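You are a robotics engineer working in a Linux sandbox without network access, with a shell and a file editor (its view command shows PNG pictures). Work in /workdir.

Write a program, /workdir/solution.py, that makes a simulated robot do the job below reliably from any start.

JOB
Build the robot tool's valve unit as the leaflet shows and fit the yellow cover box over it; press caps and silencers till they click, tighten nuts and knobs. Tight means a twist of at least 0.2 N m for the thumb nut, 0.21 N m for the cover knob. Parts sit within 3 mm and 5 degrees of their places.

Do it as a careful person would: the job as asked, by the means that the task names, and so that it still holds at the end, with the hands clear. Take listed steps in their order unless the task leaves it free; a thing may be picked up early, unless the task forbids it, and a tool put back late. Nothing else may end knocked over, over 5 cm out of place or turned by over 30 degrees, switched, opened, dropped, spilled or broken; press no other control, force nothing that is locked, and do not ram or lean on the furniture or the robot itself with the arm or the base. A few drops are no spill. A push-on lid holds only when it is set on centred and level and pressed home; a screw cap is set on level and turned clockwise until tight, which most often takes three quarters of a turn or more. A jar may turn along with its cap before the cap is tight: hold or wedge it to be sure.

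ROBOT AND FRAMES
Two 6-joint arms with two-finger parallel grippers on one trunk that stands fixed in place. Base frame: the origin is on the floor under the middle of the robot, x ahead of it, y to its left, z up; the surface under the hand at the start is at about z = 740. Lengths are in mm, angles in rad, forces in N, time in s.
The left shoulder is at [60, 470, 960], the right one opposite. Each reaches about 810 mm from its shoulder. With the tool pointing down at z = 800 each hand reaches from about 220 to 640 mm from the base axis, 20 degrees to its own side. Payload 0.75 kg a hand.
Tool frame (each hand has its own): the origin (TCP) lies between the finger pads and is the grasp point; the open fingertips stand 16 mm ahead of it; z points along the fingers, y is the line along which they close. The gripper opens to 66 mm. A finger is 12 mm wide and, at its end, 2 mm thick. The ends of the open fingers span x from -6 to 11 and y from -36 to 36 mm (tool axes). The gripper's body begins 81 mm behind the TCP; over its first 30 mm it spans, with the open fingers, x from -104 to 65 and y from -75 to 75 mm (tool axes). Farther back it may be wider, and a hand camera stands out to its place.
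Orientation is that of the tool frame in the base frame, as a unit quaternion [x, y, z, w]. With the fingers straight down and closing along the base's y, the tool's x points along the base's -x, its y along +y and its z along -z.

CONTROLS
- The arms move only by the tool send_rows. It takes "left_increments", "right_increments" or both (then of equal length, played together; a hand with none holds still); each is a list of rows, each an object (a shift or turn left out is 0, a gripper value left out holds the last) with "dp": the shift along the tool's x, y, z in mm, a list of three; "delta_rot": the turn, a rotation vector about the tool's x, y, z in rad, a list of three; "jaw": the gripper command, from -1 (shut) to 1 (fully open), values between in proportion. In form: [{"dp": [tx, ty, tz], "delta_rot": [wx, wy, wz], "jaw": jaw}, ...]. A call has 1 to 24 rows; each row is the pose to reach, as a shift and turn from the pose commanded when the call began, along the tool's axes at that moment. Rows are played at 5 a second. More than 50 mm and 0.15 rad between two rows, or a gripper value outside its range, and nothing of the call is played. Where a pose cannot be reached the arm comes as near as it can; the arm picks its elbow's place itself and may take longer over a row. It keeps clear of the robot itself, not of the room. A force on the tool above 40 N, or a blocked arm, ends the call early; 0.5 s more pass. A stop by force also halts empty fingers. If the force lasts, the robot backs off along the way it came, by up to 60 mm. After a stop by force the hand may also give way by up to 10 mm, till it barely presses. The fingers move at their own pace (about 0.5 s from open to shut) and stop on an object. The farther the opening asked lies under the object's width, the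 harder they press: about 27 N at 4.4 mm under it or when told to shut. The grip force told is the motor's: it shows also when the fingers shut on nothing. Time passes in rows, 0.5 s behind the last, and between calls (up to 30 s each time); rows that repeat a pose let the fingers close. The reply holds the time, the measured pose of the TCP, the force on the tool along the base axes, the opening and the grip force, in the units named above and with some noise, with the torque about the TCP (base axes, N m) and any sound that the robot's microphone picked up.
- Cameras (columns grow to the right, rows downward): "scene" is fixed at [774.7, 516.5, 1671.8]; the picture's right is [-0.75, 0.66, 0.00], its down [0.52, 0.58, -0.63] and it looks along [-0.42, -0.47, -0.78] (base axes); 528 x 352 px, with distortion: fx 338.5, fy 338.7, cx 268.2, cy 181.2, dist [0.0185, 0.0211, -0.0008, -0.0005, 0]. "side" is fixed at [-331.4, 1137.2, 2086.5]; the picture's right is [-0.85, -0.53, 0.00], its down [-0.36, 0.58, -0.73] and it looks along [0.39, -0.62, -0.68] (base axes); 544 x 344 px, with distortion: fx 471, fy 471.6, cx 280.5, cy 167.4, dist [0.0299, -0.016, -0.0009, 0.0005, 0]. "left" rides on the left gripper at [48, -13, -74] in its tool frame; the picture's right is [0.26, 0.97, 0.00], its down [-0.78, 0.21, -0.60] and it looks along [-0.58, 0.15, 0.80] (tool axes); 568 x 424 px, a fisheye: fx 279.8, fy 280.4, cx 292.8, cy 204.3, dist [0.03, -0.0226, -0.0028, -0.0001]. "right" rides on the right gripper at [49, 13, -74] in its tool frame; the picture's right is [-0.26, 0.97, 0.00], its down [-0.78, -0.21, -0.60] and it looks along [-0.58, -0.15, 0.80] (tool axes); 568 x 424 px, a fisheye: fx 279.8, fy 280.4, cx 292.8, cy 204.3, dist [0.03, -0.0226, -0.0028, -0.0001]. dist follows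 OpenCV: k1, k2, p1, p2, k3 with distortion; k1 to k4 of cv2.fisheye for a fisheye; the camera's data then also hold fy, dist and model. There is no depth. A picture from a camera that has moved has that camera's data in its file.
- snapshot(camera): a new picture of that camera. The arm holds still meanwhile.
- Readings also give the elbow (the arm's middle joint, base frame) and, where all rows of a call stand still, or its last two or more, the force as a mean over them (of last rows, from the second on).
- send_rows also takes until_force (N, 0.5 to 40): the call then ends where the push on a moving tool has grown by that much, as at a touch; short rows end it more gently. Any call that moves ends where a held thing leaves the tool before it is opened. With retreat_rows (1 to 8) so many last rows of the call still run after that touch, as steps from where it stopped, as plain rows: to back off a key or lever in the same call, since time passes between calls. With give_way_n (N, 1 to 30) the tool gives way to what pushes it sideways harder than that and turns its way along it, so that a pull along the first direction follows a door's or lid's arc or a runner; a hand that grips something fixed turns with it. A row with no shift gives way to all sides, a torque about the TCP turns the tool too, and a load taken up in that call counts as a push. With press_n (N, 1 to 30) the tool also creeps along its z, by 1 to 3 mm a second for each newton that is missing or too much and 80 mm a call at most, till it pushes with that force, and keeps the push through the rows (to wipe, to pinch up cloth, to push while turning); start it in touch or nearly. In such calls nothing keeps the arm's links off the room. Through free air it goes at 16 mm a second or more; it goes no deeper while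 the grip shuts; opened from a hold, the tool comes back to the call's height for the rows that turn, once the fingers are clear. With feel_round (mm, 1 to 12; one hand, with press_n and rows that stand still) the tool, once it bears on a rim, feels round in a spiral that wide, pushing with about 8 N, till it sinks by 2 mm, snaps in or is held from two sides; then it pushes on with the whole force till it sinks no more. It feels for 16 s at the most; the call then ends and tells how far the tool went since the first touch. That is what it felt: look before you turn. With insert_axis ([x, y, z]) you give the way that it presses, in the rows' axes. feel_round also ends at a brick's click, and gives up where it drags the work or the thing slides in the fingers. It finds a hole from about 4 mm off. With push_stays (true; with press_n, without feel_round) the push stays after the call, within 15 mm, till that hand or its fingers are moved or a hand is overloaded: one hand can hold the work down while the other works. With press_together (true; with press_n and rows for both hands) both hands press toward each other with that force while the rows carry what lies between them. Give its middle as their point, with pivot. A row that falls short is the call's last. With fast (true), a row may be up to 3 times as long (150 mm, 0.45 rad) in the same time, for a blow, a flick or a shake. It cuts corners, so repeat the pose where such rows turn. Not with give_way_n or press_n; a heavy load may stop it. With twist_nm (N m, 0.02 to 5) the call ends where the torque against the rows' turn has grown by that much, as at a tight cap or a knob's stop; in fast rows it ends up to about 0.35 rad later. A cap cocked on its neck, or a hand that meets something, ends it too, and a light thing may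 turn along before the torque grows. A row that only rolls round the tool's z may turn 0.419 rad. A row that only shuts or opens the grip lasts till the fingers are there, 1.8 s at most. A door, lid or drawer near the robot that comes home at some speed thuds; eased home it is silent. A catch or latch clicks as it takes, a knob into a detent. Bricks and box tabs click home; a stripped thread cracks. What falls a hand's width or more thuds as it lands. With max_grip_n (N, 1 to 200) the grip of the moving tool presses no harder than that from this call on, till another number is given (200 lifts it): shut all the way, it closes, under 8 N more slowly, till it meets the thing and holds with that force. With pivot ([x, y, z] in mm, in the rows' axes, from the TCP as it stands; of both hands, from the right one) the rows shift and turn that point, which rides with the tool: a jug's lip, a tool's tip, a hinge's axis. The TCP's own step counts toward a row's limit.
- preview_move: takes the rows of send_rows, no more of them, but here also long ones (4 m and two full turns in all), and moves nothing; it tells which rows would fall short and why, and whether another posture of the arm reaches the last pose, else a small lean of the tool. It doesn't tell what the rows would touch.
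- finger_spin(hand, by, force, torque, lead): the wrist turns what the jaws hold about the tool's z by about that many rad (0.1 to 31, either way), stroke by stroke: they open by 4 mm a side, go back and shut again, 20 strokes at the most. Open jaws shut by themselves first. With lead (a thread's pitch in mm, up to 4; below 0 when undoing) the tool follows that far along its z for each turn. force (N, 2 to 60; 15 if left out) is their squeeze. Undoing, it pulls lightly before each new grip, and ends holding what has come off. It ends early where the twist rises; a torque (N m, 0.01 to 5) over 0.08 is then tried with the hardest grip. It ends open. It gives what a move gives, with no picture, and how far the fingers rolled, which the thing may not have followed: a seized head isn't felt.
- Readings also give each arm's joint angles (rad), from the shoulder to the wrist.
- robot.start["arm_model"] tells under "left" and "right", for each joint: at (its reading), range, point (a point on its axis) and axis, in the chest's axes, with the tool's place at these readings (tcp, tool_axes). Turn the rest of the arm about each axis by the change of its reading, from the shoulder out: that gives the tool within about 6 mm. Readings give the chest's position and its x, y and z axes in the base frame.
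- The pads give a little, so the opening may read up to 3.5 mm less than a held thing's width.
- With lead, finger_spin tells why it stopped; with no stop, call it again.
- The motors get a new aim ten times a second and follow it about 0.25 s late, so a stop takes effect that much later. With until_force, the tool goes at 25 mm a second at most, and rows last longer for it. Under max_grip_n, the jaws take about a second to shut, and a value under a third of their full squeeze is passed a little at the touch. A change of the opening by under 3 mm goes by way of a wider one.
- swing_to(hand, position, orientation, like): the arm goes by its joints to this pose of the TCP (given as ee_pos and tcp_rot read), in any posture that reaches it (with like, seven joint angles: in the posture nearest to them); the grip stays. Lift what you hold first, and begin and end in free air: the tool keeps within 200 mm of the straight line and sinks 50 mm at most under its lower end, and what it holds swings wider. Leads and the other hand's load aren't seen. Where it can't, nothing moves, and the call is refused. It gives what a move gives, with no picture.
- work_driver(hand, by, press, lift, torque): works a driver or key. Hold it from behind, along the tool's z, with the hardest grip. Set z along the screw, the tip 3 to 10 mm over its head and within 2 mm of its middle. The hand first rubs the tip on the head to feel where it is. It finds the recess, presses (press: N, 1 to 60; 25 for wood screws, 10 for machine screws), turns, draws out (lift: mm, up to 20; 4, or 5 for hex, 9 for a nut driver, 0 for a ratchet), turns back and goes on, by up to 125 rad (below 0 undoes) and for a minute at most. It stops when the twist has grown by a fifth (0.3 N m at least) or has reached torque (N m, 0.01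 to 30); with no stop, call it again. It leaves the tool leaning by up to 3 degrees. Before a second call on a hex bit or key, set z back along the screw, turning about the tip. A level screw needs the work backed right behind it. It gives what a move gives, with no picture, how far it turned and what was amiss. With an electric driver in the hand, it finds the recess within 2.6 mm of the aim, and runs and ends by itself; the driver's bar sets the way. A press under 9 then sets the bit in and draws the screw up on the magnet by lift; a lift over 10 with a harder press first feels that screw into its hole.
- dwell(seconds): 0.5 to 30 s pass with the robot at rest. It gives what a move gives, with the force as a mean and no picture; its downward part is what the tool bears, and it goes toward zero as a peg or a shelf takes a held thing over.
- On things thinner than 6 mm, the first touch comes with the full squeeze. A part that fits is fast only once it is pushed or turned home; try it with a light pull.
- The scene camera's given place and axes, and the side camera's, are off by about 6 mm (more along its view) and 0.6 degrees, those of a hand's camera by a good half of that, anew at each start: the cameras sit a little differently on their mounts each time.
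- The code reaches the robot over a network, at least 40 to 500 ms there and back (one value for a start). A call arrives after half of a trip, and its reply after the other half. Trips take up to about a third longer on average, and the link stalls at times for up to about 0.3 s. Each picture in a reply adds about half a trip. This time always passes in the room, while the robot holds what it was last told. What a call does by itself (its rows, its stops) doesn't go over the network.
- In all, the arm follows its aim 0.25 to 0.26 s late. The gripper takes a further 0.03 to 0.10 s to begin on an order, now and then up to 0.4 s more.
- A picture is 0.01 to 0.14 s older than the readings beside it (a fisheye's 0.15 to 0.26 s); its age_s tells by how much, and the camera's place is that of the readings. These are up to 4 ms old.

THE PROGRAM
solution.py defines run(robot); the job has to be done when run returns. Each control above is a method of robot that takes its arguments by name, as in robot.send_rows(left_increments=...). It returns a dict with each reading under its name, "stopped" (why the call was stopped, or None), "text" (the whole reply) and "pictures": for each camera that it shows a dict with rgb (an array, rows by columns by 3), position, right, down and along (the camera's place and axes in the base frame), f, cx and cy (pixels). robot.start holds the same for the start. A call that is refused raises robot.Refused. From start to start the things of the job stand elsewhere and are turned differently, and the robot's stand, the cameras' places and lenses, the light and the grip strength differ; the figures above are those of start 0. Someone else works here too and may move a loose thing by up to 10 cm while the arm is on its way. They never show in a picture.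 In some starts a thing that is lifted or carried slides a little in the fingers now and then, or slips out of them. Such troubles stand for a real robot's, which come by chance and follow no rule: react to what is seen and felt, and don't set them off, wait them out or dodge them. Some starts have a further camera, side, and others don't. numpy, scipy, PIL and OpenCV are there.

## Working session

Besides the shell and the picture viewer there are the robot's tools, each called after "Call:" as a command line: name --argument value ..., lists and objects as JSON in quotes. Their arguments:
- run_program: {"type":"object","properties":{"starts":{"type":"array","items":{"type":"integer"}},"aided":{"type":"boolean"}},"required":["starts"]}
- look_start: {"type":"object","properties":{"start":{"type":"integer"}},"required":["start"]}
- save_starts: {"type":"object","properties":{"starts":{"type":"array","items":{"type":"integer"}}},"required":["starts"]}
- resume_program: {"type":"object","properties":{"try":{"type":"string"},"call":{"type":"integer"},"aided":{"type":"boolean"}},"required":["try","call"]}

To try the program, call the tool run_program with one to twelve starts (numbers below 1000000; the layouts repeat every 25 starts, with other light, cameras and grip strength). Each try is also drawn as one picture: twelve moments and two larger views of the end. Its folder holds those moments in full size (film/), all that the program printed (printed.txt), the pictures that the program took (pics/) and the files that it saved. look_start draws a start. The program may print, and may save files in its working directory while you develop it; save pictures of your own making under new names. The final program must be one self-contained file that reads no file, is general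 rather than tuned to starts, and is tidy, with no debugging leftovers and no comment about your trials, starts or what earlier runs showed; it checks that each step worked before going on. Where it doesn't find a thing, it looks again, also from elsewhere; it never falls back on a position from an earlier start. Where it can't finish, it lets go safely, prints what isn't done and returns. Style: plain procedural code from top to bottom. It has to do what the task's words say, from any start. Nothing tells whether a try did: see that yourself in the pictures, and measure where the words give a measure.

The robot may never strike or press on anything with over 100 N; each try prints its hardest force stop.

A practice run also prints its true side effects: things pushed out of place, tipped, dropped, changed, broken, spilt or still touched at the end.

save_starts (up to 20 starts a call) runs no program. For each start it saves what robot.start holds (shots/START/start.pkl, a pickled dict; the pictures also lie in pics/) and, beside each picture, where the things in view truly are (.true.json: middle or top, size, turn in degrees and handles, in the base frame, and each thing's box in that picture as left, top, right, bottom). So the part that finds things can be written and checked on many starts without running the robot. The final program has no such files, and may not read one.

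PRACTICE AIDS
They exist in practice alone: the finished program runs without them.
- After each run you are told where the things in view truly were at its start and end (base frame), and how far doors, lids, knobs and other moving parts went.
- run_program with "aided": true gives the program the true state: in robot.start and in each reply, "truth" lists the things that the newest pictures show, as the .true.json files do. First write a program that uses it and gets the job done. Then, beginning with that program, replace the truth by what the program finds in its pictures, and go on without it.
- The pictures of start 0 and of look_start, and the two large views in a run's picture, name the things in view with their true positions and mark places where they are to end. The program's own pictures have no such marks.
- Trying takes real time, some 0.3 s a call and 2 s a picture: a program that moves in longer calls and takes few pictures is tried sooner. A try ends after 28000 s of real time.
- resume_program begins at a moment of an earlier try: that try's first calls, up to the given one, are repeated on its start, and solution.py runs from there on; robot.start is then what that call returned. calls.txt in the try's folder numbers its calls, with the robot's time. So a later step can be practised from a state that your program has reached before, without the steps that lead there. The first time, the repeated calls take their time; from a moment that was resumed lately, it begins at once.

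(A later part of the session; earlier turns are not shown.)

```bash
cd /workdir && cat src/h_find.py
```

```text
# ------------------------------------------------------------------ finding things by their colours

GRAIN, FLOOR_STEP = 3, 4.0


def expect(job, view, scene):
    """Notes in a view, at a coarse grain, the depth and paint of the robot and of the things already known."""
    arm, other = job[view["hand"]], job[other_hand(view["hand"])]
    pixels = np.moveaxis(np.mgrid[0:view["rgb"].shape[1]:GRAIN, 0:view["rgb"].shape[0]:GRAIN], 0, -1)
    view["ways"] = np.float32(rays(view, pixels))
    robot = [own_fingers(job, view)] + whole_arm(arm, view["joints"])[:2] + whole_arm(other, view["other_joints"])
    depth, paint, _ = trace(view, robot, view["ways"].reshape(-1, 3))
    hidden = np.isfinite(depth).reshape(pixels.shape[:2]) | ~in_picture(view, pixels)
    view["depth"] = np.where(cv2.dilate(np.uint8(hidden), np.ones((3, 3), np.uint8)), np.float32(0), np.float32(np.inf))
    view["paint"] = np.uint8(paint).reshape(hidden.shape)
    expect_also(view, scene)


def in_front(view, model, frame):
    """The coarse pixels in which a thing would hide what is expected, with its depth and paint there."""
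    corners = unit(carry(frame, np.concatenate([piece["corners"] for piece in model])) - view["pose"][:3, 3])
    middle = unit(corners.mean(0))
    near = np.nonzero(view["ways"] @ np.float32(middle) > (corners @ middle).min() - 0.001)
    depth, paint, _ = trace(view, [(model, frame)], view["ways"][near])
    nearer = depth < view["depth"][near]
    return (near[0][nearer], near[1][nearer]), depth[nearer], paint[nearer]


def expect_also(view, scene):
    for model, frame in scene:
        pixels, depth, paint = in_front(view, model, frame)
        view["depth"][pixels], view["paint"][pixels] = depth, OTHER if model is LEAFLET else paint


def support(views, model, frame):
    """How much the pictures speak for a thing at a pose, and how many pixels of it they show."""
    total = area = 0.0
    for view in views:
        pixels, _, paint = in_front(view, model, frame)
        cells = view["cell"][GRAIN * pixels[1], GRAIN * pixels[0]]
        total += GRAIN ** 2 * (ODDS[cells, paint] - ODDS[cells, view["paint"][pixels]]).sum()
        area += GRAIN ** 2 * len(paint)
    return dict(total=total, area=area)


def sample(view, points):
    """For points in the room: their colour cells, the odds of what was expected there, and how many pixels a square mm takes."""
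    pixels, out = project(view, points), points - view["pose"][:3, 3]
    coarse = tuple(np.clip(pixels[..., k] / GRAIN + 0.5, 0, view["depth"].shape[k] - 1).astype(int) for k in (0, 1))
    square, cells = np.einsum("...i,...i", out, out), cells_at(view, pixels)
    return cells, ODDS[cells, view["paint"][coarse]], (square < (view["depth"][coarse] + 3) ** 2) * view["focal"][0] ** 2 / square


def evidence(views, surface, frames):
    """A quick estimate of the support for each of several poses that lie close together."""
    normals = surface["normals"] @ frames[0, :3, :3].T
    paints = np.where((surface["paints"] == METAL) & (normals[:, 2] < 0.6), MIRROR, surface["paints"])
    total = np.zeros(len(frames))
    for view in views:
        facing = (normals * unit(view["pose"][:3, 3] - carry(frames[0], surface["points"]))).sum(1)
        front = facing > 0.05
        cells, expected, scale = sample(view, surface["points"][front] @ frames[:, :3, :3].transpose(0, 2, 1) + frames[:, None, :3, 3])
        total += (scale * (ODDS[cells, paints[front]] - expected)) @ (surface["areas"] * facing)[front]
    return total


def climb(views, surface, frame, steps, turning=True):
    """Shifts and turns a pose on the table, by ever finer steps, to where the evidence is best."""
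    reach = np.linalg.norm(surface["points"] - surface["points"].mean(0), axis=1).max()
    moves = np.array([move for move in itertools.product((0, -1, 1), (0, -1, 1), (0, -1, 1)[:3 if turning else 1])
                      if not move[2] or not any(move[:2])])
    for step in steps:
        for _ in range(16):
            middle = carry(frame, surface["points"].mean(0))
            frames = np.array([shifted(turned(frame, Z * turn / reach, middle), (x, y, 0)) for x, y, turn in moves * step])
            best = np.argmax(evidence(views, surface, frames))
            frame = frames[best]
            if best == 0:
                break
    return frame


def likely_poses(views, kind, rest, count):
    """The poses on the table at which all pictures show a kind's paints instead of what was expected."""
    low, high = views[0]["span"]
    grid = np.moveaxis(np.mgrid[low[0]:high[0]:FLOOR_STEP, low[1]:high[1]:FLOOR_STEP], 0, -1)
    shown = kind["skin"]["areas"] * np.maximum(kind["skin"]["normals"] @ rest[2, :3] + 0.15, 0)
    middle = np.average(carry(rest, kind["skin"]["points"]), 0, shown)
    points = np.concatenate([grid, np.full(grid.shape[:2] + (1,), TABLE_Z + middle[2])], -1)
    odds = ODDS[:, np.bincount(kind["skin"]["paints"], shown, OTHER + 1) > 0.25 * shown.sum()].max(1)
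    total, area = np.zeros((2,) + grid.shape[:2], np.float32)
    for view in views:
        near = np.linalg.norm(grid - view["pose"][:2, 3], axis=-1) < 420
        cells, expected, scale = sample(view, points[near])
        total[near] += scale * (odds[cells] - expected)
        area[near] += scale
    half = np.sqrt(3 * np.average((carry(rest, kind["skin"]["points"]) - middle) ** 2, 0, shown))[:2]
    steps = 1 if kind["round"] and rest[2, 2] > 0.9 else int(max(12, 2.5 * half.max() / half.min()))
    reach = int(length(half) / FLOOR_STEP) + 1
    around = np.moveaxis(np.mgrid[-reach:reach + 1, -reach:reach + 1], 0, -1) * FLOOR_STEP
    prints = [np.clip((half - abs(around @ turn[:2, :2])) / FLOOR_STEP + 0.5, 0, 1).prod(-1)
              for turn in about(2, np.arange(steps) * np.pi / steps)]
    merits = np.array([cv2.filter2D(total / (area + 0.3), -1, each / each.sum(), borderType=cv2.BORDER_CONSTANT) for each in prints])
    merit, frames = merits.max(0), []
    while len(frames) < count and merit.max() > 0.25:
        cell = np.unravel_index(np.argmax(merit), merit.shape)
        yaw = np.argmax(merits[:, cell[0], cell[1]]) * np.pi / steps
        frames.append(pose(points[cell], Z * yaw) @ pose(-middle) @ rest)
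        merit[(abs((grid - grid[cell]) @ about(2, yaw)[:2, :2]) < half + 10).all(-1)] = 0
    return frames


def showing(views, kind, frame):
    """The few views that show most of a part."""
    areas = np.array([sample(view, carry(frame, kind["skin"]["points"][::5]))[2].mean() for view in views])
    return [views[k] for k in np.argsort(-areas)[:6] if areas[k] > 0.15 * areas.max()]


def upward(surface, frame):
    return {key: values[surface["normals"] @ frame[2, :3] > 0.4] for key, values in surface.items()}


def settled(views, kind, frame):
    """The best pose near a likely one, tried at all turns and both ways round."""
    views, turning = showing(views, kind, frame), len(kind["turns"]) < 24 or frame[2, 2] < 0.9
    if frame[2, 2] < 0.9:
        top = upward(kind["skin"], frame)
        middle = carry(frame, top["points"].mean(0))
        frames = np.array([shifted(turned(frame, Z * yaw * DEG, middle), (x, y, 0))
                           for yaw in range(0, 360, 15) for x in (0, -6, 6) for y in (0, -6, 6)])
        frame = frames[np.argmax(evidence(views, top, frames))]
    tries = [climb(views, kind["skin"], frame, (3, 1.5, 0.7), turning)]
    if len(kind["turns"]) == 1 and frame[2, 2] > 0.9:
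        flipped = turned(tries[0], Z * np.pi, carry(tries[0], kind["middle"]))
        tries += [flipped, climb(views, kind["skin"], flipped, (3, 1.5, 0.7))]
        tries.append(turned(tries[2], Z * np.pi, carry(tries[2], kind["middle"])))
    tries = [dict(support(views, kind["model"], frame), pose=frame) for frame in tries]
    return dict(max(tries, key=lambda each: each["total"]), kind=kind, views=views,
                tries=tries,  # DEV
                )


def standing_leeway(kind, frame, shift, rise, turn):
    return leeway(pose(carry(frame, kind["middle"])), (shift, shift, rise), (0.4 * DEG, 0.4 * DEG, turn))


def polished(job, views, kind, frame):
    """A pose made finer by the edges that several views show."""
    prior = standing_leeway(kind, frame, 5, 0.1, 8 * DEG if len(kind["turns"]) < 24 or frame[2, 2] < 0.9 else 0.001)
    weights, pull = np.diag(prior["spread"] ** -2.0), np.zeros(6)
    for view in views:
        found = fit(view, kind["model"], frame, [own_fingers(job, view)] + scene_of(job), prior, (5, 3, 2))
        if found["share"] > 0.55:
            weight = np.linalg.inv(found["doubt"] + np.diag([0.7] * 3 + [0.3 * DEG] * 3) ** 2)
            weights, pull = weights + weight, pull + weight @ gaps(inverse(prior["frame"]) @ found["pose"] @ inverse(frame) @ prior["frame"])
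    change = np.linalg.solve(weights, pull)
    return shifted(turned(frame, Z * change[5], prior["frame"][:3, 3]), change[:3] * (1, 1, 0))


def find_parts(job, views, kinds):
    """Adds the missing parts of these kinds to the job, the best seen first; each explains away its own pixels."""
    def missing(kind):
        return len(kind["seats"]) - sum(part["kind"] is kind for part in job["parts"])

    finds = [settled(views, kind, frame) for kind in kinds if missing(kind) for rest in kind["rests"]
             for frame in likely_poses(views, kind, rest, sum(map(missing, kinds)) + 2)]
    while True:
        finds = [find for find in finds if missing(find["kind"]) and find["total"] > 0.5 * find["area"] + 30]
        if not finds:
            break
        best = max(finds, key=lambda each: each["total"])
        job["parts"].append(dict(kind=best["kind"], pose=polished(job, best["views"][:4], best["kind"], best["pose"]), placed=False))
        job["parts"][-1].update(total=best["total"], area=best["area"], tries=best["tries"], rivals=[(f["kind"]["name"], round(f["total"])) for f in finds if f is not best and length(f["pose"][:3, 3] - best["pose"][:3, 3]) < 20])  # DEV
        found = [(best["kind"]["model"], job["parts"][-1]["pose"])]
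        if best["kind"] is BAR and not any(model is BAR_REST for model, _ in job["others"]):
            job["others"].append((BAR_REST, found[0][1]))
            found.append(job["others"][-1])
        for view in views:
            expect_also(view, found)
        finds = [find for find in finds if length(carry(find["pose"], find["kind"]["middle"])
                                                  - carry(best["pose"], best["kind"]["middle"])) > 16]
        for find in finds:
            if length(find["pose"][:3, 3] - best["pose"][:3, 3]) < 250:
                find.update(support(find["views"], find["kind"]["model"], find["pose"]))


def find_fittings(job, views):
    """Finds the edge of the robot's own base, the white rack beside the fixture and the leaflet behind it."""
    fits = [fit(view, ROBOT_BASE[:1], np.eye(4), [own_fingers(job, view)], leeway(np.eye(4), (8, 0.01, 0.01), 1e-4), (14, 7, 3, 2))
            for view in views if view["pose"][0, 3] < 290]
    job["others"] = [(ROBOT_BASE, pose(X * np.median([each["pose"][0, 3] for each in fits if each["share"] > 0.6 and each["count"] > 30] or [0])))]
    say("base", job["others"][0][1][0, 3])  # DEV
    for view in views:
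        expect(job, view, scene_of(job))
    for model, offset, spacing in ((RACK, (93.5, 300, 0), 7), (LEAFLET, (265, -20, 0), 16)):
        found = climb(views, upward(skin(model, spacing), np.eye(4)), job["fixture"] @ pose(offset), (24, 12, 6, 3, 1.5))
        say("fitting", gaps(inverse(job["fixture"]) @ found)[[0, 1, 5]] / [1, 1, DEG])  # DEV
        job["others"].append((model, found))
        for view in views:
            expect_also(view, job["others"][-1:])


FAMILIES = ((COVER,), (BAR,), (BLOCK, VALVE), (NUT, SILENCER, CAP), (COIL, KNOB))
```

```bash
cd /workdir && cat src/i_handle.py src/j_run.py
```

```text
# ------------------------------------------------------------------ seeing from close by

def fit_part(job, view, part, prior, reach, frame):
    around = [own_fingers(job, view)] + scene_of(job, part)
    found = fit_roughly(view, part["kind"]["model"], frame, around, part["kind"]["middle"], prior, reach)
    say("   fit", part["kind"]["name"], "%.2f" % found["share"], found["count"], gaps(inverse(prior["frame"]) @ found["pose"] @ inverse(frame) @ prior["frame"]) / UNITS, np.sqrt(np.diag(found["doubt"])) / UNITS)  # DEV
    trace_fit(view, part["kind"]["model"], found["pose"], around)  # DEV
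    return found


def sight_part(job, view, part):
    """Measures a loose part anew; returns whether it is there."""
    kind = part["kind"]
    turning = len(kind["turns"]) < 24 or part["pose"][2, 2] < 0.9
    found = fit_part(job, view, part, standing_leeway(kind, part["pose"], 6, 1.2, 6 * DEG if turning else 0.001), 24, part["pose"])
    expect(job, view, scene_of(job, part))
    backing = support([view], kind["model"], found["pose"])
    say("   support %.2f" % (backing["total"] / (backing["area"] + 1)), backing["area"])  # DEV
    if found["share"] < 0.35 or backing["total"] < 0.3 * backing["area"]:
        return False
    part["pose"] = found["pose"]
    return True


def sight_held(job, view, arm):
    """Measures how a part sits in the hand, in a picture of either hand's camera."""
    part, own = arm["held"], view["hand"] == arm["hand"]
    tool = own_fingers(job, view)[1] if own else tool_of(arm)
    prior = leeway(tool @ pose(PAD), (1.0, 0.7, 1.2) if own else 3, np.array([1.2, 3, 1.2]) * DEG)
    found = fit_part(job, view, part, prior, 12, tool @ part["as_taken"])
    if found["share"] < 0.6 or found["strayed"] > 4:
        prior = leeway(tool @ pose(PAD), (5, 1.0, 5) if own else 6, np.array([2, 12, 2]) * DEG)
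        slid = fit_part(job, view, part, prior, 36, tool @ part["as_taken"])
        if slid["share"] > found["share"] + 0.05:
            found, part["as_taken"] = slid, inverse(tool) @ slid["pose"]
    if found["share"] > 0.4:
        part["in_hand"] = inverse(tool) @ found["pose"]
    part["pose"] = tool @ part["in_hand"]


def fixture_shift(job, view):
    """By what this very picture shows the fixture to be off."""
    around = [own_fingers(job, view)] + scene_of(job)[1:]
    prior = leeway(pose(view["pose"][:3, 3]), 2.5, 0.3 * DEG)
    found = fit_roughly(view, FIXTURE, job["fixture"], around, (0, 0, DECK), prior, 12)
    say("   fixture", "%.2f" % found["share"], found["count"], gaps(inverse(prior["frame"]) @ found["pose"] @ inverse(job["fixture"]) @ prior["frame"]) / UNITS, np.sqrt(np.diag(found["doubt"])) / UNITS)  # DEV
    trace_fit(view, FIXTURE, found["pose"], around)  # DEV
    return found["pose"] @ inverse(job["fixture"]) if found["share"] > 0.45 and found["count"] > 60 else np.eye(4)


def sits_right(job, view, part):
    """Whether a part that was let go is in its place; where it is not, notes its pose."""
    shift = fixture_shift(job, view)
    seat = shift @ part["pose"]
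    prior = leeway(pose(carry(seat, part["kind"]["middle"])), 4, 5 * DEG)
    found = fit_part(job, view, part, prior, 24, seat)
    off = gaps(inverse(prior["frame"]) @ found["pose"] @ inverse(seat) @ prior["frame"])
    sure = np.maximum(abs(off) - np.sqrt(np.diag(found["doubt"])), 0)
    if found["share"] > 0.45 and length(sure[:3]) < 2.5 and length(sure[3:5] if part["kind"]["round"] else sure[3:]) < 4 * DEG:
        return True
    part["pose"] = inverse(shift) @ found["pose"]
    return False


def search(job, arm, part):
    say("   LOST", part["kind"]["name"])  # DEV
    job["parts"] = [each for each in job["parts"] if each is not part]
    views = []
    for yaw in (0, -0.6, 0.6):
        goal = aimed_at(arm, part["pose"][:3, 3], 330, bearing(arm, part["pose"][:3, 3]) + yaw, 0)
        if travel(job, arm, within_reach(arm, goal), OPEN):
            views.append(look(job, arm))
    for view in views:
        expect(job, view, scene_of(job))
    find_parts(job, views, (part["kind"],))


# ------------------------------------------------------------------ taking a part

def come_down(job, arm, goal, height, tolerance, opening=None):
    """Down to a height above a pose, again and again till it is right above it."""
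    end = shifted(goal, Z * height)
    for _ in range(5):
        top = shifted(end, Z * max((tool_of(arm) - end)[2, 3], 4))
        play(job, arm, straight(tool_of(arm), top, 10) + [top] * 2 + straight(top, end, 10), opening)
        if length((tool_of(arm) - end)[:2, 3]) < tolerance and abs((tool_of(arm) - end)[2, 3]) < 2:
            break


def lower(job, arm, goal, pace, push):
    """Straight down from right above the goal, to end there with a push; returns the reply."""
    path = straight(shifted(goal, Z * (tool_of(arm) - goal)[2, 3]), goal, pace)
    return play(job, arm, path + [goal] * 2, push=[0] * len(path) + [push] * 2)


def rise(job, arm, height):
    goal = within_reach(arm, shifted(tool_of(arm), Z * height), 0.01)
    play(job, arm, straight(tool_of(arm), goal, 12))


def let_go(job, arm, opening, height):
    arm["held"] = None
    set_fingers(job, arm, opening)
    rise(job, arm, height)


def viewpoint(arm, kind, frame, tool):
    """The pose above a grip from which the camera sees the whole part."""
    behind = carry(inverse(tool) @ frame, kind["corners"])[:, 0].max()
    hover = shifted(tool, Z * rise_for(kind, frame, tool))
    return within_reach(arm, shifted(hover, (unit(tool[:3, 0] * (1, 1, 0)) + Z) * max(behind - 45, 0)), 0.02)


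def pick(job, move):
    """Takes a part; returns whether the hand holds it."""
    arm, part = move["arm"], move["part"]
    kind, planned = part["kind"], part["pose"]
    if not travel(job, arm, viewpoint(arm, kind, planned, planned @ move["grip"]), OPEN):
        return False
    if not sight_part(job, look(job, arm), part):
        search(job, arm, part)
        return False
    change = gaps(inverse(planned) @ part["pose"])
    if length(change[:3]) > 9 or length(change[3:]) > 12 * DEG:
        return False
    tool = part["pose"] @ move["grip"]
    come_down(job, arm, tool, rise_for(kind, part["pose"], tool) - 14, 1.6, move["opening"])
    play(job, arm, straight(shifted(tool, Z * (tool_of(arm) - tool)[2, 3]), tool, 7))
    if length((tool_of(arm) - tool)[:3, 3]) > 1.8:
        play(job, arm, [tool], push=0)
    off = gaps(pose(-PAD) @ inverse(tool_of(arm)) @ tool @ pose(PAD))
    set_fingers(job, arm, 0)
    if not -4.5 < arm["width"] - move["width"] < 3:
        let_go(job, arm, move["opening"], 45)
        return False
    in_hand = pose(PAD + off[:3] * (1, 0, 1), Y * off[4]) @ pose(-PAD) @ inverse(move["grip"])
    arm["held"] = part
    part.update(in_hand=in_hand, as_taken=in_hand, width=arm["width"])
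    rise(job, arm, 30)
    return True


# ------------------------------------------------------------------ fitting a part

TWIST = 0.3  # N m
PROBES = ((0, 0), (0, 0), (1.2, 1.2), (-1.2, -1.2), (1.2, -1.2), (-1.2, 1.2))


def height_over(arm, seat):
    return (tool_of(arm) @ arm["held"]["in_hand"] - seat)[2, 3]


def aim_at_seat(job, move, eye):
    """Looks at the held part and the fixture; returns the seat as that picture shows it."""
    view = look(job, eye)
    sight_held(job, view, move["arm"])
    return fixture_shift(job, view) @ move["seat"]


def rub_in(job, arm, seat, goal, radii):
    """Rubs the held part round on what it has stuck on, in a widening spiral, for it to drop in; returns the reply."""
    centre = shifted(goal, Z * ((tool_of(arm) - goal)[2, 3] - 2))
    path = [shifted(turned(centre, Z * 0.4 * DEG * radius * np.sin(1.5 * k), seat[:3, 3]), radius * np.array([np.cos(0.6 * k), np.sin(0.6 * k), 0]))
            for k, radius in enumerate(np.linspace(*radii, 21))]
    return play(job, arm, path + [centre] * 2, push=3)


def push_in(job, arm, seat, goal):
    """Lowers the held part from right above its seat all the way; returns whether it got there, or clicked if it should."""
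    kind = arm["held"]["kind"]
    stage = (kind["entry"] - 6) * (kind["entry"] > 12)
    heard = lower(job, arm, shifted(goal, Z * stage), 3, 4)["text"]
    say("   left", (tool_of(arm) - goal)[:3, 3])  # DEV
    for radii in ((1, 3), (3, 5)):
        if "snap" not in heard and kind["entry"] + 4 > height_over(arm, seat) > kind["entry"] - 3:
            heard += rub_in(job, arm, seat, goal, radii)["text"]
            say("   left", (tool_of(arm) - goal)[:3, 3])  # DEV
    if 2 < height_over(arm, seat) < kind["entry"] - 2.5 and "snap" not in heard:
        heard += lower(job, arm, goal, 5, 4)["text"]
        say("   left", (tool_of(arm) - goal)[:3, 3])  # DEV
    if kind["fixing"] == "set":
        return height_over(arm, seat) < 3
    for force in (12, 22):
        if "snap" not in heard and height_over(arm, seat) < kind["entry"] - 2.5:
            heard += play(job, arm, [goal] * 3, push=force)["text"]
            say("   left", (tool_of(arm) - goal)[:3, 3])  # DEV
    play(job, arm, [tool_of(arm)], push=0)
    return "snap" in heard


def seat_part(job, move):
    """Brings the held part into its seat, aiming anew where it sticks; returns whether it went in."""
    arm, part = move["arm"], move["part"]
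    kind = part["kind"]
    for probe in PROBES:
        above = shifted(move["seat"] @ inverse(part["in_hand"]), Z * (kind["entry"] + 11))
        if play(job, arm, straight(tool_of(arm), above, 8))["short"]:
            return False
        seat = aim_at_seat(job, move, arm)
        goal = shifted(seat @ inverse(part["in_hand"]), (*probe, 0))
        if slack(arm, np.array([goal, shifted(goal, Z * kind["entry"])])).min() < 0:
            return False
        come_down(job, arm, goal, kind["entry"] + 2.5, 1.0)
        if start_thread(job, move, seat, goal) if kind["fixing"] == "screw" else push_in(job, arm, seat, goal):
            return True
    return False


# ------------------------------------------------------------------ screwing

def is_fast(job, arm):
    """Whether what the fingers hold withstands a light pull: the force grows, and the hand hardly rises."""
    start = tool_of(arm)
    pull = -play(job, arm, [shifted(start, Z * 3)] * 3, push=-9)[arm["hand"] + "_contact_force"][2]
    say("   pulled up by %.1f" % (tool_of(arm) - start)[2, 3], "with %.0f" % pull)  # DEV
    return pull - (tool_of(arm) - start)[2, 3] > 6


def stroke(job, arm, start, axis, angle):
    """Turns the hand clockwise about a screw's axis; returns how far it got and whether the twist stopped it."""
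    angles = np.linspace(0, angle, int(angle / 0.12) + 2)
    path = [turned(start, -Z * each, axis) for each in angles]
    twisted = "torque grew" in play(job, arm, path[1:], push=3, twist_nm=TWIST)["text"]
    return angles[np.argmin([length(turn_of(inverse(step) @ tool_of(arm))) for step in path])], twisted


def turn_back(job, arm, start, axis, angle):
    angles = np.linspace(angle, 0, int(angle / 0.36) + 2)
    play(job, arm, [shifted(turned(start, -Z * each, axis), Z * 4) for each in angles], fast=True)


def start_thread(job, move, seat, goal):
    """Sets the held part on its post and gives it a first turn; returns whether it has taken the thread."""
    arm, part, axis = move["arm"], move["part"], seat[:3, 3]
    lower(job, arm, shifted(goal, Z * (part["kind"]["entry"] - 3)), 3, 4)
    say("   left", (tool_of(arm) - goal)[:3, 3])  # DEV
    height = height_over(arm, seat)
    start = shifted(seat @ inverse(part["in_hand"]), Z * height)
    angle, _ = stroke(job, arm, start, axis, move["stroke"])
    if not is_fast(job, arm):
        turn_back(job, arm, shifted(start, Z * 4), axis, angle)
        return False
    part.update(move=dict(move, seat=seat), top=min(height, part["kind"]["entry"]), angle=angle,
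                sunk=part["kind"]["thread"][1] * angle / (2 * np.pi), tight=False)
    arm["held"] = None
    play(job, arm, [tool_of(arm)], push=0)
    return True


def screw_down(job, part, limit):
    """Screws a started part on by strokes, till it has sunk as far as the limit or the twist has twice stopped the hand."""
    move, (depth, pitch) = part["move"], part["kind"]["thread"]
    arm, axis, stops, missed = move["arm"], move["seat"][:3, 3], 0, 0
    while stops < 2 and missed < 3 and part["sunk"] < limit - 0.05:
        start = shifted(move["seat"] @ move["grip"], Z * (part["top"] - min(part["sunk"], depth) - 1.5 * missed))
        set_fingers(job, arm, move["release"])
        turn_back(job, arm, start, axis, part["angle"])
        come_down(job, arm, start, 0, 1.5)
        set_fingers(job, arm, 0)
        if abs(arm["width"] - part["width"]) > 3.5:
            part["angle"], missed = 0, missed + 1
            continue
        part["angle"], twisted = stroke(job, arm, start, axis, min(move["stroke"], (limit - part["sunk"]) / pitch * 2 * np.pi))
        part["sunk"] += max(pitch * part["angle"] / (2 * np.pi), 0.04)
        stops += twisted and part["sunk"] > 0.8 * depth
        say("   stroke %.2f" % part["angle"], twisted, "sunk %.1f" % part["sunk"], "height %.1f" % (tool_of(arm) - move["seat"] @ move["grip"])[2, 3])  # DEV
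    part["tight"] = stops == 2 or stops == 1 and part["sunk"] > depth + 1


def tighten(job, part):
    """Goes back to a part that sits on its thread and tightens it; returns whether it is tight."""
    move = part["move"]
    if travel(job, move["arm"], shifted(move["seat"] @ move["grip"], Z * 35), move["release"]):
        come_down(job, move["arm"], move["seat"] @ move["grip"], 18, 2)
        part["angle"] = 0
        screw_down(job, part, max(part["sunk"], part["kind"]["thread"][0]) + 1.5)
        let_go(job, move["arm"], move["release"], 35)
    return part["tight"]


# ------------------------------------------------------------------ the cover

def watch(job, arm):
    """Brings the free hand's camera to where it sees the fixture under the cover; returns whether it got there."""
    eye, middle = job[other_hand(arm["hand"])], carry(job["fixture"], (12, 0, 70))
    goals = np.array([aimed_at(eye, middle, distance, bearing(eye, middle) + yaw * DEG, tilt * DEG, 0.35)
                      for yaw in (0, 15, -15, 30, -30, 50, -50) for tilt in (45, 35, 55) for distance in (340, 380, 300, 430)])
    goals = goals[slack(eye, goals) > 0.08]
    goals = goals[hand_room(eye, heights_for(job, eye), goals, OPEN) == MARGINS[-1]]
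    return any(travel(job, eye, goal, OPEN) for goal in goals[:4])


def seat_cover(job, move):
    """Lowers the cover over the unit as the other hand's camera shows them; returns whether it got there."""
    arm, part = move["arm"], move["part"]
    sight_held(job, look(job, arm), arm)
    eye = job[other_hand(arm["hand"])] if watch(job, arm) else arm
    for probe in PROBES:
        for _ in range(5):
            seat = aim_at_seat(job, move, eye)
            miss = (carry(part["pose"], COVER["corners"]) - carry(seat, COVER["corners"]))[:, :2]
            say("   miss %.1f" % abs(miss).max(), "height %.1f" % height_over(arm, seat))  # DEV
            goal = shifted(seat @ inverse(part["in_hand"]), (*probe, 0))
            settled = height_over(arm, seat) < 30 and abs(miss).max() < 2.5
            come_down(job, arm, goal, 21, 0.7)
            if settled:
                break
        lower(job, arm, goal, 3, 5)
        seat = aim_at_seat(job, move, eye)
        say("   height %.1f" % height_over(arm, seat))  # DEV
        if height_over(arm, seat) < 3:
            return True
        rise(job, arm, 26 - height_over(arm, seat))
    return False


def put(job, move):
    """Sets the held part down where the move ends; returns whether the hand is rid of it."""
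    arm, part = move["arm"], move["part"]
    kind, goal = part["kind"], move["seat"] @ inverse(part["in_hand"])
    if not travel(job, arm, shifted(goal, Z * (kind["approach"] if move["final"] else 26))):
        return False
    if move["final"]:
        part["placed"] = seat_cover(job, move) if kind is COVER else seat_part(job, move)
        if not part["placed"]:
            rise(job, arm, kind["approach"] - height_over(arm, move["seat"]))
            return False
        if kind["fixing"] == "screw":
            alone = kind is NUT and sum(each["kind"] is NUT and each["placed"] for each in job["parts"]) == 1
            screw_down(job, part, kind["thread"][0] + (-0.7 if alone else 1.8))  # one tight nut alone would lever the bar up
    else:
        sight_held(job, look(job, arm), arm)
        goal = move["seat"] @ inverse(part["in_hand"])
        come_down(job, arm, goal, 5, 3)
        lower(job, arm, goal, 3, 4)
    part["pose"] = move["seat"]
    let_go(job, arm, move["release"], rise_for(kind, part["pose"], goal))
    if move["final"] and kind["fixing"] == "set":
        eye = job[other_hand(arm["hand"])]
        part["placed"] = sits_right(job, look(job, arm if eye["parked"] else eye), part)
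    return True


def make_move(job, move, seat):
    """Takes a part and sets it down; where it does not go in, it is set aside, and where it slips, it is looked for."""
    arm, part = move["arm"], move["part"]
    trace_move(move)  # DEV
    try:
        if pick(job, move) and not put(job, move):
            aside = plan_move(job, part, seat, aside=True)
            trace_move(aside)  # DEV
            if not (np.isfinite(aside["cost"]) and put(job, aside)):
                put(job, dict(move, seat=move["origin"], final=False))
    except Slipped:
        say("   SLIPPED")  # DEV
        part["pose"], arm["held"] = tool_of(arm) @ part["in_hand"], None
        part["pose"][2, 3] = TABLE_Z
        search(job, arm, part)


def install(job, kind, seat):
    """Brings a part of a kind to a seat, by way of the table where it needs a new grip; returns whether it is fitted."""
    for _ in range(8):
        move = best_move(job, kind, seat)
        if move is None:
            return False
        make_move(job, move, seat)
        if move["part"]["placed"]:
            return True
    return False

# ------------------------------------------------------------------ the job

def explore(robot):
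    """Calibrates the arms and finds everything on the table."""
    job = dict(robot=robot, parts=[], **{hand: new_arm(robot.start, hand) for hand in HANDS})
    job["fixture_guess"] = guess_fixture(robot.start["pictures"].values())
    job["fixture"] = pose((*job["fixture_guess"][:2], TABLE_Z))
    job["others"] = [(ROBOT_BASE, np.eye(4)), (UNEXPLORED, job["fixture"])]
    views = []
    for hand in HANDS:
        views += calibration_tour(job, job[hand]) + survey_tour(job, job[hand])
    find_fittings(job, placed_anew(job, views))
    for kinds in FAMILIES:
        find_parts(job, views, kinds)
    trace_parts(job)  # DEV
    return job


def assemble(job):
    for kind in STEPS:
        for move, seat in clearing_moves(job, kind):
            if np.isfinite(move["cost"]):
                make_move(job, move, seat)
        for seat in kind["seats"][sum(part["kind"] is kind and part["placed"] for part in job["parts"]):]:
            checkpoint(job)  # DEV
            if not install(job, kind, seat):
                print("Not done: the", kind["name"], "and all that follows it.")
                return
        for part in job["parts"]:
            if part["kind"] is kind and kind["fixing"] == "screw" and not (part["tight"] or tighten(job, part)):
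                print("Not done: a", kind["name"], "is not tight.")


def run(robot):
    job = explore(robot)
    assemble(job)
    for hand in HANDS:
        travel(job, job[hand], PARKED[hand], OPEN)
```

```bash
cd /workdir && cat src/z_dev.py dev/build.py dev/drop_test.py dev/ov.sh dev/tr.sh; grep -h DROP runs/020_start{16,2,7,15}/trace.txt | cut -c1-250
```

```text
import os,pickle,time,sys
_log=None; UNITS=np.array([1,1,1,DEG,DEG,DEG]); _t0=time.time()
def say(*a):
    global _log
    if _log is None: _log=open('trace.txt','w'); np.set_printoptions(precision=2,suppress=True,linewidth=200)
    print(*a,file=_log,flush=True)
def extra(r):
    keys=('time_s','left_','right_','chest','left joints','right joints','stops so far')
    return ' | '.join(l for l in r['text'].split('\n') if l.strip() and not l.startswith(keys) and l!=r['stopped'])
def trace_call(job,arm,reply,options,rows):
    job['calls']=job.get('calls',0)+1; h=arm['hand']; T=tool_of(arm); goal=arm.get('goal',T)
    names=[sys._getframe(k).f_code.co_name for k in (4,3,2)]
    say('  #%d t=%.0f %s'%(job['calls'],reply['time_s'],h[0]),'%2d'%rows,'/'.join(n for n in names if n not in('play','go'))[-24:],T[:3,3].round(1),'off',(T[:3,3]-goal[:3,3]).round(1),'%.1f deg'%(length(turn_of(inverse(goal)@T))/DEG),'F',np.round(reply[h+'_contact_force']),'Tz',reply[h+'_wrist_torque'][2],'w',reply[h+'_width'],'g',reply[h+'_finger_force'],options or '',reply['stopped'] or '',extra(reply))
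    job.setdefault('log',[]).append((job['calls'],h,arm['joints'],arm['command'],joints_for(arm,goal),arm.get('side'),reply[h+'_contact_force'],reply[h+'_wrist_torque']))
def trace_picture(job,arm,picture,view):
    job['calls']=job.get('calls',0)+1; n=job['npic']=job.get('npic',-1)+1; view['n']=n
    os.makedirs('v',exist_ok=True)
    pickle.dump(dict(picture=picture,joints=view['joints'],hand=arm['hand'],width=arm['width'],pose=view['pose'],job=strip(job,('sights','log'))),open('v/%03d.pkl'%n,'wb'))
    say('  #%d picture %d %s'%(job['calls'],n,arm['hand']))
MODELS=dict(ROBOT_BASE=ROBOT_BASE,RACK=RACK,LEAFLET=LEAFLET,BAR_REST=BAR_REST,UNEXPLORED=UNEXPLORED)
def strip(x,drop=()):
    if isinstance(x,dict): return {k:(v['name'] if k=='kind' else [([n for n in MODELS if MODELS[n] is m][0],f) for m,f in v] if k=='others' else strip(v,drop)) for k,v in x.items() if k not in('robot','model','edges','view','views','tries','move')+drop}
    if isinstance(x,list): return [strip(v,drop) for v in x]
    return x
def unstrip(j,robot=None):
    j['robot']=robot; j['others']=[(MODELS[n],f) for n,f in j['others']]
    for p in j['parts']: p['kind']=[k for k in STEPS if k['name']==p['kind']][0]
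    for h in HANDS:
        if j[h]['held']: j[h]['held']=[p for p in j['parts'] if np.allclose(p['pose'],j[h]['held']['pose'])][0]
    return j
def checkpoint(job):
    os.makedirs('c',exist_ok=True); pickle.dump(strip(job),open('c/%d.pkl'%job['calls'],'wb'))
    say('CHECKPOINT',job['calls'],'cpu %.0f real %.0f'%(time.process_time(),time.time()-_t0))
def trace_move(m):
    p=m['part']; g=m['grip']
    say('== plan',p['kind']['name'],m['arm']['hand'],'cost %.1f'%m['cost'],'final' if m['final'] else 'REGRIP','w',m['width'],'tilt %.0f>%.0f'%tuple(angle_between((F@g)[:3,2],-Z)/DEG for F in(p['pose'],m['seat'])),p['pose'][:3,3].round(),m['seat'][:3,3].round(),m['opening'],m['release'],'stroke %.0f'%(m['stroke']/DEG))
def trace_parts(job):
    say('fixture',job['fixture'][:2,3],turn_of(job['fixture'])[2]/DEG)
    U=np.r_[[DEG]*6,1,1,1,[DEG]*3,1,1,1,DEG,DEG]
    for h in HANDS: say(h,job[h]['errors']/U)
    for p in job['parts']: say('part %-15s'%p['kind']['name'],carry(p['pose'],p['kind']['middle']).round(1),'yaw %.0f'%(np.arctan2(p['pose'][1,0],p['pose'][0,0])/DEG),'LYING' if p['pose'][2,2]<.9 else '','mean %.2f area %.0f'%(p['total']/p['area'],p['area']),p['rivals'])
    say('parts',len(job['parts']))
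def trace_fit(view,model,frame,around):
    if 'n' not in view: return
    if 'im' not in view: view['im']=view['rgb'].copy()
    e=outline(view,model,frame,around,3.0)
    for u in np.round(project(view,carry(frame,e['points']))).astype(int): view['im'][u[1],u[0]]=(255,0,255)
    cv2.imwrite('v/%03d.png'%view['n'],view['im'][:,:,::-1])
TRUE_NAMES={'air valve':VALVE,'exhaust silencer':SILENCER,'blanking block':BLOCK,'clamp bar':BAR,'thumb nut':NUT,'solenoid coil':COIL,'coil cap':CAP,'yellow cover':COVER,'cover knob':KNOB}
def truth_parts(th):
    out=[]
    for t in th:
        k=TRUE_NAMES[t['name']]; F=pose((*t['centre'][:2],740),Z*(t['yaw']+90)*DEG)
        out.append(dict(kind=k,pose=F@(k['rests'][0] if t['tilt']<30 else k['rests'][-1]),placed=False,truth=t))
    return out
def resume(robot,run,call):
    job=unstrip(pickle.load(open('/workdir/runs/%s/c/%d.pkl'%(run,call),'rb')),robot); job['log']=[]
    for h in HANDS:
        if int(run[:3])<18: job[h]['unsure']=20
    return job
import sys,glob,re
final='final' in sys.argv
out=''
for f in sorted(glob.glob('/workdir/src/[a-z]_*.py')):
    if final and 'z_dev' in f: continue
    s=open(f).read()
    if final: s=''.join(l for l in s.splitlines(True) if not l.rstrip().endswith('# DEV'))
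    out+=('\n\n' if out else '')+s.strip('\n')+'\n'
if final: out=re.sub(r',\n\s+\)',')',out)
open('/workdir/solution.py','w').write(out); compile(out,'solution.py','exec'); print(len(out.splitlines()),'lines')

# ---- drop test (aided): drops every part on its way and records how it lands
import random
_send=send
def run(robot):
    job=explore(robot); rnd=random.Random(int(job['fixture'][0,3]*100)); os.makedirs('d',exist_ok=True)
    snap=robot.snapshot; last={}
    class R:
        def __getattr__(s,k): return getattr(robot,k)
        def snapshot(s,**k):
            r=snap(**k); last['truth']=r.get('truth'); return r
        def send_rows(s,**k):
            if last.get('drop') is not None:
                rows=[v for n,v in k.items() if n.endswith('increments')][0]
                i=min(int(last['drop']*len(rows)),len(rows)-3)
                for row in rows[i:]: row['jaw']=1.0
                del rows[i+3:]; last['drop']=None; last['done']=True
            return robot.send_rows(**k)
    job['robot']=R()
    order=[p for p in job['parts'] if p['kind'] is not COVER]; rnd.shuffle(order)
    for n,part in enumerate(order):
        kind=part['kind']; seat=rnd.choice(kind['seats'])
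        move=plan_move(job,part,seat)
        if not np.isfinite(move['cost']): continue
        trace_move(move); arm=move['arm']
        try:
            if not pick(job,move): continue
            goal=shifted(move['seat']@inverse(part['in_hand']),Z*(kind['approach'] if move['final'] else 26))
            path=route(arm,heights_for(job,arm),goal)
            if path is None: path=[tool_of(arm)]*4
            last['drop']=rnd.uniform(0,0.75); play(job,arm,(path+path[-1:]*3)[:24])
        except Slipped: pass
        arm['command']=arm['joints']+joint_give(arm,arm['joints'],0); arm['unsure']=5.0
        at=(tool_of(arm)@part['in_hand'])[:3,3]; arm['held']=None; arm['opening']=OPEN
        job['parts']=[p for p in job['parts'] if p is not part]
        job['robot'].snapshot(camera='scene'); pics=[]; seen=list(last['truth'] or [])
        target=np.r_[at[:2],TABLE_Z]; t=None
        for yaw,dist,tilt in ((0,330,0),(-0.6,330,0),(0.6,330,0),(0,150,5),(0.9,150,15)):
            if dist<200 and t is None: break
            if travel(job,arm,within_reach(arm,aimed_at(arm,target,dist,bearing(arm,target)+yaw,tilt*DEG)),OPEN):
                pics.append(look(job,arm)['n']); seen=list(last['truth'] or [])+seen
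            new=[x for x in seen if TRUE_NAMES.get(x['name']) is kind and all(length(carry(p['pose'],kind['middle'])-x['centre'])>9 for p in job['parts'] if p['kind'] is kind) and all(length(np.subtract(c,x['centre']))>9 for c in last.get('old',[]))]
            if new and yaw>0: t=new[0]; target=np.array(t['centre'])
        say('DROP',kind['name'],'at',at.round(),'->',t and (t['centre'],t['tilt'],t['yaw'],t['foot_top_z']),'rel',t and (np.array(t['centre'])-job['fixture'][:3,3]).round(),pics)
        pickle.dump(dict(kind=kind['name'],at=at,truth=t,pics=pics,job=strip(job,('sights','log')),hand=arm['hand']),open('d/%02d.pkl'%n,'wb'))
        if t:
            last.setdefault('old',[]).append(t['centre']); r=max(t['size'])/2
            MODELS['X%d'%n]=[box((-r,r),(-r,r),(-30,t['foot_top_z'][1]-t['centre'][2]),OTHER)] if kind is not BAR else [box((-20,20),(-20,20),(-30,10),OTHER)]
            job['others'].append((MODELS['X%d'%n],pose(t['centre'])))
#!/bin/bash
# overview of a run: plans and events
for r in "$@"; do echo "=== $r"; awk '/^  #/{n=substr($1,2)+0} /^== plan/{s=$0; sub(/== plan /,"",s); gsub(/  */," ",s); sub(/\] [0-9.]* [0-9.]* stroke/,"] s",s); gsub(/\. /," ",s); gsub(/\.\]/,"]",s); printf "\n#%d %s", n, s} /LOST|SLIPPED|no route/{printf " %s", $1} /rub_in/{printf " rub"} /stopped in row/&&!/torque grew/{printf " STOP"} /out of reach/{printf " OOR"} /pulled up/{printf " pull%s",$4} /^   stroke/{printf " %s%s",$5,($3=="True"?"T":"")} /^   miss/{printf " m%s",$2} /heard:/{h=$0; sub(/.*heard: */,"",h); printf " <%s>", substr(h,1,12)}' /workdir/runs/$r/trace.txt | grep -i "${G:-.}" | cut -c1-${W:-250}; done
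#!/bin/bash
# usage: tr.sh RUN from_call to_call
awk -v a=$2 -v b=$3 '/^  #/{n=substr($1,2)+0} n>=a&&n<=b' /workdir/runs/$1/trace.txt | sed "s/the commanded pose.*//; s/  */ /g; s/\[ /[/g; s/ \]/]/g; s/{'twist_nm': [0-9.]*}//" | cut -c1-${W:-170}
DROP coil at [263. 117. 823.] -> ([263.0, 117.0, 752.0], 0, -89.0, [740.0, 764.0]) rel [-172.  116.   12.] [23, 24, 25, 26, 27]
DROP silencer at [628. 312. 848.] -> None rel None [29, 30, 31]
DROP thumb nut at [ 309. -122.  801.] -> ([265.0, -132.0, 747.0], 0, 172.0, [740.0, 755.0]) rel [-170. -133.    7.] [33, 34, 35, 36, 37]
DROP valve at [641. 304. 896.] -> ([599.0, 305.0, 751.0], 90, 126.0, [740.0, 762.0]) rel [164. 304.  11.] [39, 40, 41, 42, 43]
DROP thumb nut at [260. -59. 766.] -> ([262.0, -62.0, 747.0], 0, -109.0, [740.0, 755.0]) rel [-173.  -63.    7.] [46, 47, 48, 49, 50]
DROP clamp bar at [416.  31. 861.] -> ([342.0, 94.0, 756.0], 180, -136.0, [752.0, 760.0]) rel [-93.  93.  16.] [52, 53, 54, 55, 56]
DROP cap at [420. 415. 895.] -> ([402.0, 430.0, 746.0], 0, 6.0, [740.0, 752.0]) rel [-33. 429.   6.] [58, 59, 60, 61, 62]
DROP silencer at [484. -34. 815.] -> ([479.0, -59.0, 797.0], 96, -32.0, [783.0, 810.0]) rel [ 44. -60.  57.] [64, 65, 66, 67, 68]
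DROP valve at [413. 319. 934.] -> ([395.0, 558.0, 751.0], 90, 30.0, [740.0, 762.0]) rel [-40. 557.  11.] [70, 71, 72, 73, 74]
DROP knob at [ 295. -178.  801.] -> None rel None [76, 77, 78]
DROP coil at [472. 193. 912.] -> ([459.0, 273.0, 752.0], 0, -132.0, [740.0, 764.0]) rel [ 24. 272.  12.] [80, 81, 82, 83, 84]
DROP blanking block at [429. 248. 907.] -> ([416.0, 278.0, 758.0], 0, -157.0, [740.0, 776.0]) rel [-19. 277.  18.] [86, 87, 88, 89, 90]
DROP valve at [594. 105. 839.] -> ([592.0, 106.0, 774.0], 0, 97.0, [740.0, 808.0]) rel [157. 105.  34.] [92, 93, 94, 95, 96]
DROP cap at [292.  -7. 795.] -> ([245.0, -16.0, 746.0], 0, -177.0, [740.0, 752.0]) rel [-190.  -17.    6.] [98, 99, 100, 101, 102]
DROP cap at [467.  82. 898.] -> ([426.0, 199.0, 746.0], 180, -58.0, [740.0, 752.0]) rel [ -9. 198.   6.] [104, 105, 106, 107, 108]
DROP blanking block at [415. 249. 878.] -> ([414.0, 249.0, 758.0], 0, -12.0, [740.0, 776.0]) rel [ 31. 198.  18.] [23, 24, 25, 26, 27]
DROP coil at [522. 148. 885.] -> ([595.0, 207.0, 752.0], 0, 168.0, [740.0, 764.0]) rel [212. 156.  12.] [29, 30, 31, 32, 33]
DROP coil at [394.  65. 884.] -> ([170.0, 91.0, 752.0], 90, -147.0, [735.0, 769.0]) rel [-213.   40.   12.] [35, 36, 37]
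DROP knob at [397. -28. 902.] -> None rel None [39, 40, 41]
DROP coil at [418.  16. 867.] -> ([602.0, 30.0, 752.0], 90, 68.0, [735.0, 769.0]) rel [219. -21.  12.] [43, 44, 45, 46, 47]
DROP cap at [571. 203. 891.] -> ([572.0, 200.0, 746.0], 0, -73.0, [740.0, 752.0]) rel [189. 149.   6.] [49, 50, 51, 52, 53]
DROP cap at [372. 268. 911.] -> ([331.0, 343.0, 746.0], 0, 139.0, [740.0, 752.0]) rel [-52. 292.   6.] [55, 56, 57, 58, 59]
DROP valve at [544. 102. 833.] -> ([618.0, 119.0, 751.0], 90, -8.0, [740.0, 762.0]) rel [235.  68.  11.] [65, 66, 67, 68, 69]
DROP clamp bar at [359.  90. 859.] -> ([336.0, 176.0, 767.0], 15, -90.0, [740.0, 793.0]) rel [-47. 125.  27.] [71, 72, 73, 74, 75]
DROP silencer at [468.  50. 842.] -> ([506.0, 58.0, 759.0], 180, 74.0, [740.0, 777.0]) rel [123.   7.  19.] [77, 78, 79, 80, 81]
DROP valve at [518. 425. 900.] -> ([611.0, 446.0, 751.0], 90, -76.0, [740.0, 762.0]) rel [228. 395.  11.] [83, 84, 85, 86, 87]
DROP silencer at [431.  81. 812.] -> None rel None [89, 90, 91]
DROP knob at [377.  67. 892.] -> ([328.0, 38.0, 791.0], 92, 89.0, [771.0, 812.0]) rel [-55. -13.  51.] [93, 94, 95, 96, 97]
DROP valve at [585. 311. 856.] -> ([582.0, 309.0, 774.0], 0, -48.0, [740.0, 808.0]) rel [199. 258.  34.] [99, 100, 101, 102, 103]
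DROP thumb nut at [ 205. -161.  861.] -> ([516.0, 78.0, 747.0], 0, -112.0, [740.0, 755.0]) rel [133.  27.   7.] [105, 106, 107, 108, 109]
DROP knob at [496. -41. 901.] -> None rel None [23, 24, 25]
DROP coil at [575.  80. 910.] -> ([535.0, 122.0, 752.0], 90, -124.0, [735.0, 769.0]) rel [153. 274.  12.] [27, 28, 29, 30, 31]
DROP cap at [344. 390. 830.] -> ([344.0, 392.0, 746.0], 0, -108.0, [740.0, 752.0]) rel [-38. 544.   6.] [33, 34, 35, 36, 37]
DROP thumb nut at [ 417. -303.  894.] -> ([424.0, -318.0, 747.0], 0, -29.0, [740.0, 755.0]) rel [  42. -166.    7.] [39, 40, 41, 42, 43]
DROP blanking block at [ 433. -180.  836.] -> ([559.0, -202.0, 751.0], 90, 42.0, [740.0, 762.0]) rel [177. -50.  11.] [45, 46, 47, 48, 49]
DROP valve at [ 531. -115.  819.] -> ([532.0, -112.0, 774.0], 0, -158.0, [740.0, 808.0]) rel [150.  40.  34.] [51, 52, 53, 54, 55]
DROP silencer at [ 508. -363.  843.] -> ([591.0, -57.0, 749.0], 96, -24.0, [735.0, 762.0]) rel [209.  95.   9.] [57, 58, 59, 60, 61]
DROP clamp bar at [365. -32. 858.] -> ([365.0, 77.0, 744.0], 0, -59.0, [740.0, 748.0]) rel [-17. 229.   4.] [63, 64, 65, 66, 67]
DROP coil at [555.  84. 911.] -> ([578.0, 144.0, 752.0], 0, -66.0, [740.0, 764.0]) rel [196. 296.  12.] [69, 70, 71, 72, 73]
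DROP cap at [587. 254. 885.] -> ([597.0, 258.0, 746.0], 0, -80.0, [740.0, 752.0]) rel [215. 410.   6.] [75, 76, 77, 78, 79]
DROP knob at [ 358. -331.  842.] -> ([361.0, -329.0, 749.0], 0, 11.0, [740.0, 758.0]) rel [ -21. -177.    9.] [81, 82, 83, 84, 85]
DROP cap at [ 345. -201.  848.] -> ([251.0, -225.0, 746.0], 180, 58.0, [740.0, 752.0]) rel [-131.  -73.    6.] [87, 88, 89, 90, 91]
DROP coil at [522. 109. 791.] -> ([603.0, 189.0, 752.0], 0, -162.0, [740.0, 764.0]) rel [221. 341.  12.] [93, 94, 95, 96, 97]
DROP valve at [298.  38. 809.] -> ([192.0, 140.0, 751.0], 90, -118.0, [740.0, 762.0]) rel [-190.  292.   11.] [99, 100, 101]
DROP valve at [405. 313. 812.] -> ([408.0, 353.0, 774.0], 0, 102.0, [740.0, 808.0]) rel [ 26. 505.  34.] [107, 108, 109, 110, 111]
DROP thumb nut at [ 371. -387.  861.] -> ([372.0, -384.0, 747.0], 0, 162.0, [740.0, 755.0]) rel [ -10. -232.    7.] [113, 114, 115, 116, 117]
DROP thumb nut at [ 406. -216.  861.] -> ([398.0, -237.0, 747.0], 0, 132.0, [740.0, 755.0]) rel [ -36. -188.    7.] [23, 24, 25, 26, 27]
DROP clamp bar at [289. 144. 839.] -> ([265.0, 153.0, 746.0], 179, -53.0, [740.0, 752.0]) rel [-169.  202.    6.] [29, 30, 31, 32, 33]
DROP coil at [583. 296. 924.] -> ([696.0, 367.0, 752.0], 0, 146.0, [740.0, 764.0]) rel [262. 416.  12.] [35, 36, 37, 38, 39]
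DROP knob at [ 466. -238.  833.] -> ([466.0, -239.0, 749.0], 0, 95.0, [740.0, 758.0]) rel [  32. -190.    9.] [41, 42, 43, 44, 45]
DROP coil at [398. -22. 843.] -> ([304.0, -23.0, 752.0], 0, -163.0, [740.0, 764.0]) rel [-130.   26.   12.] [47, 48, 49, 50, 51]
DROP cap at [322. -66. 811.] -> ([297.0, -81.0, 746.0], 0, -59.0, [740.0, 752.0]) rel [-137.  -32.    6.] [53, 54, 55, 56, 57]
DROP coil at [647.  70. 857.] -> ([697.0, 143.0, 752.0], 0, 123.0, [740.0, 764.0]) rel [263. 192.  12.] [63, 64, 65, 66, 67]
DROP valve at [421. 208. 904.] -> ([408.0, 235.0, 774.0], 0, -101.0, [740.0, 808.0]) rel [-26. 284.  34.] [69, 70, 71, 72, 73]
DROP silencer at [428. 292. 769.] -> None rel None [75, 76, 77]
DROP cap at [497. -82. 863.] -> ([572.0, -79.0, 746.0], 0, -3.0, [740.0, 752.0]) rel [138. -30.   6.] [79, 80, 81, 82, 83]
DROP knob at [ 560. -163.  890.] -> None rel None [85, 86, 87]
DROP thumb nut at [ 592. -136.  854.] -> ([618.0, -176.0, 747.0], 0, 155.0, [740.0, 755.0]) rel [ 184. -127.    7.] [89, 90, 91, 92, 93]
DROP blanking block at [374. 304. 908.] -> ([413.0, 280.0, 758.0], 180, -140.0, [740.0, 776.0]) rel [-21. 329.  18.] [95, 96, 97, 98, 99]
DROP cap at [443. -35. 867.] -> ([628.0, 18.0, 749.0], 86, 98.0, [737.0, 760.0]) rel [194.  67.   9.] [101, 102, 103, 104, 105]
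DROP valve at [434.  20. 902.] -> ([470.0, 219.0, 756.0], 77, 14.0, [738.0, 775.0]) rel [ 36. 268.  16.] [107, 108, 109, 110, 111]
DROP valve at [620. 231. 901.] -> ([631.0, 263.0, 751.0], 90, -136.0, [740.0, 762.0]) rel [197. 312.  11.] [113, 114, 115, 116, 117]
```

```bash
cd /workdir && python dev/build.py
```

```text
1914 lines
```

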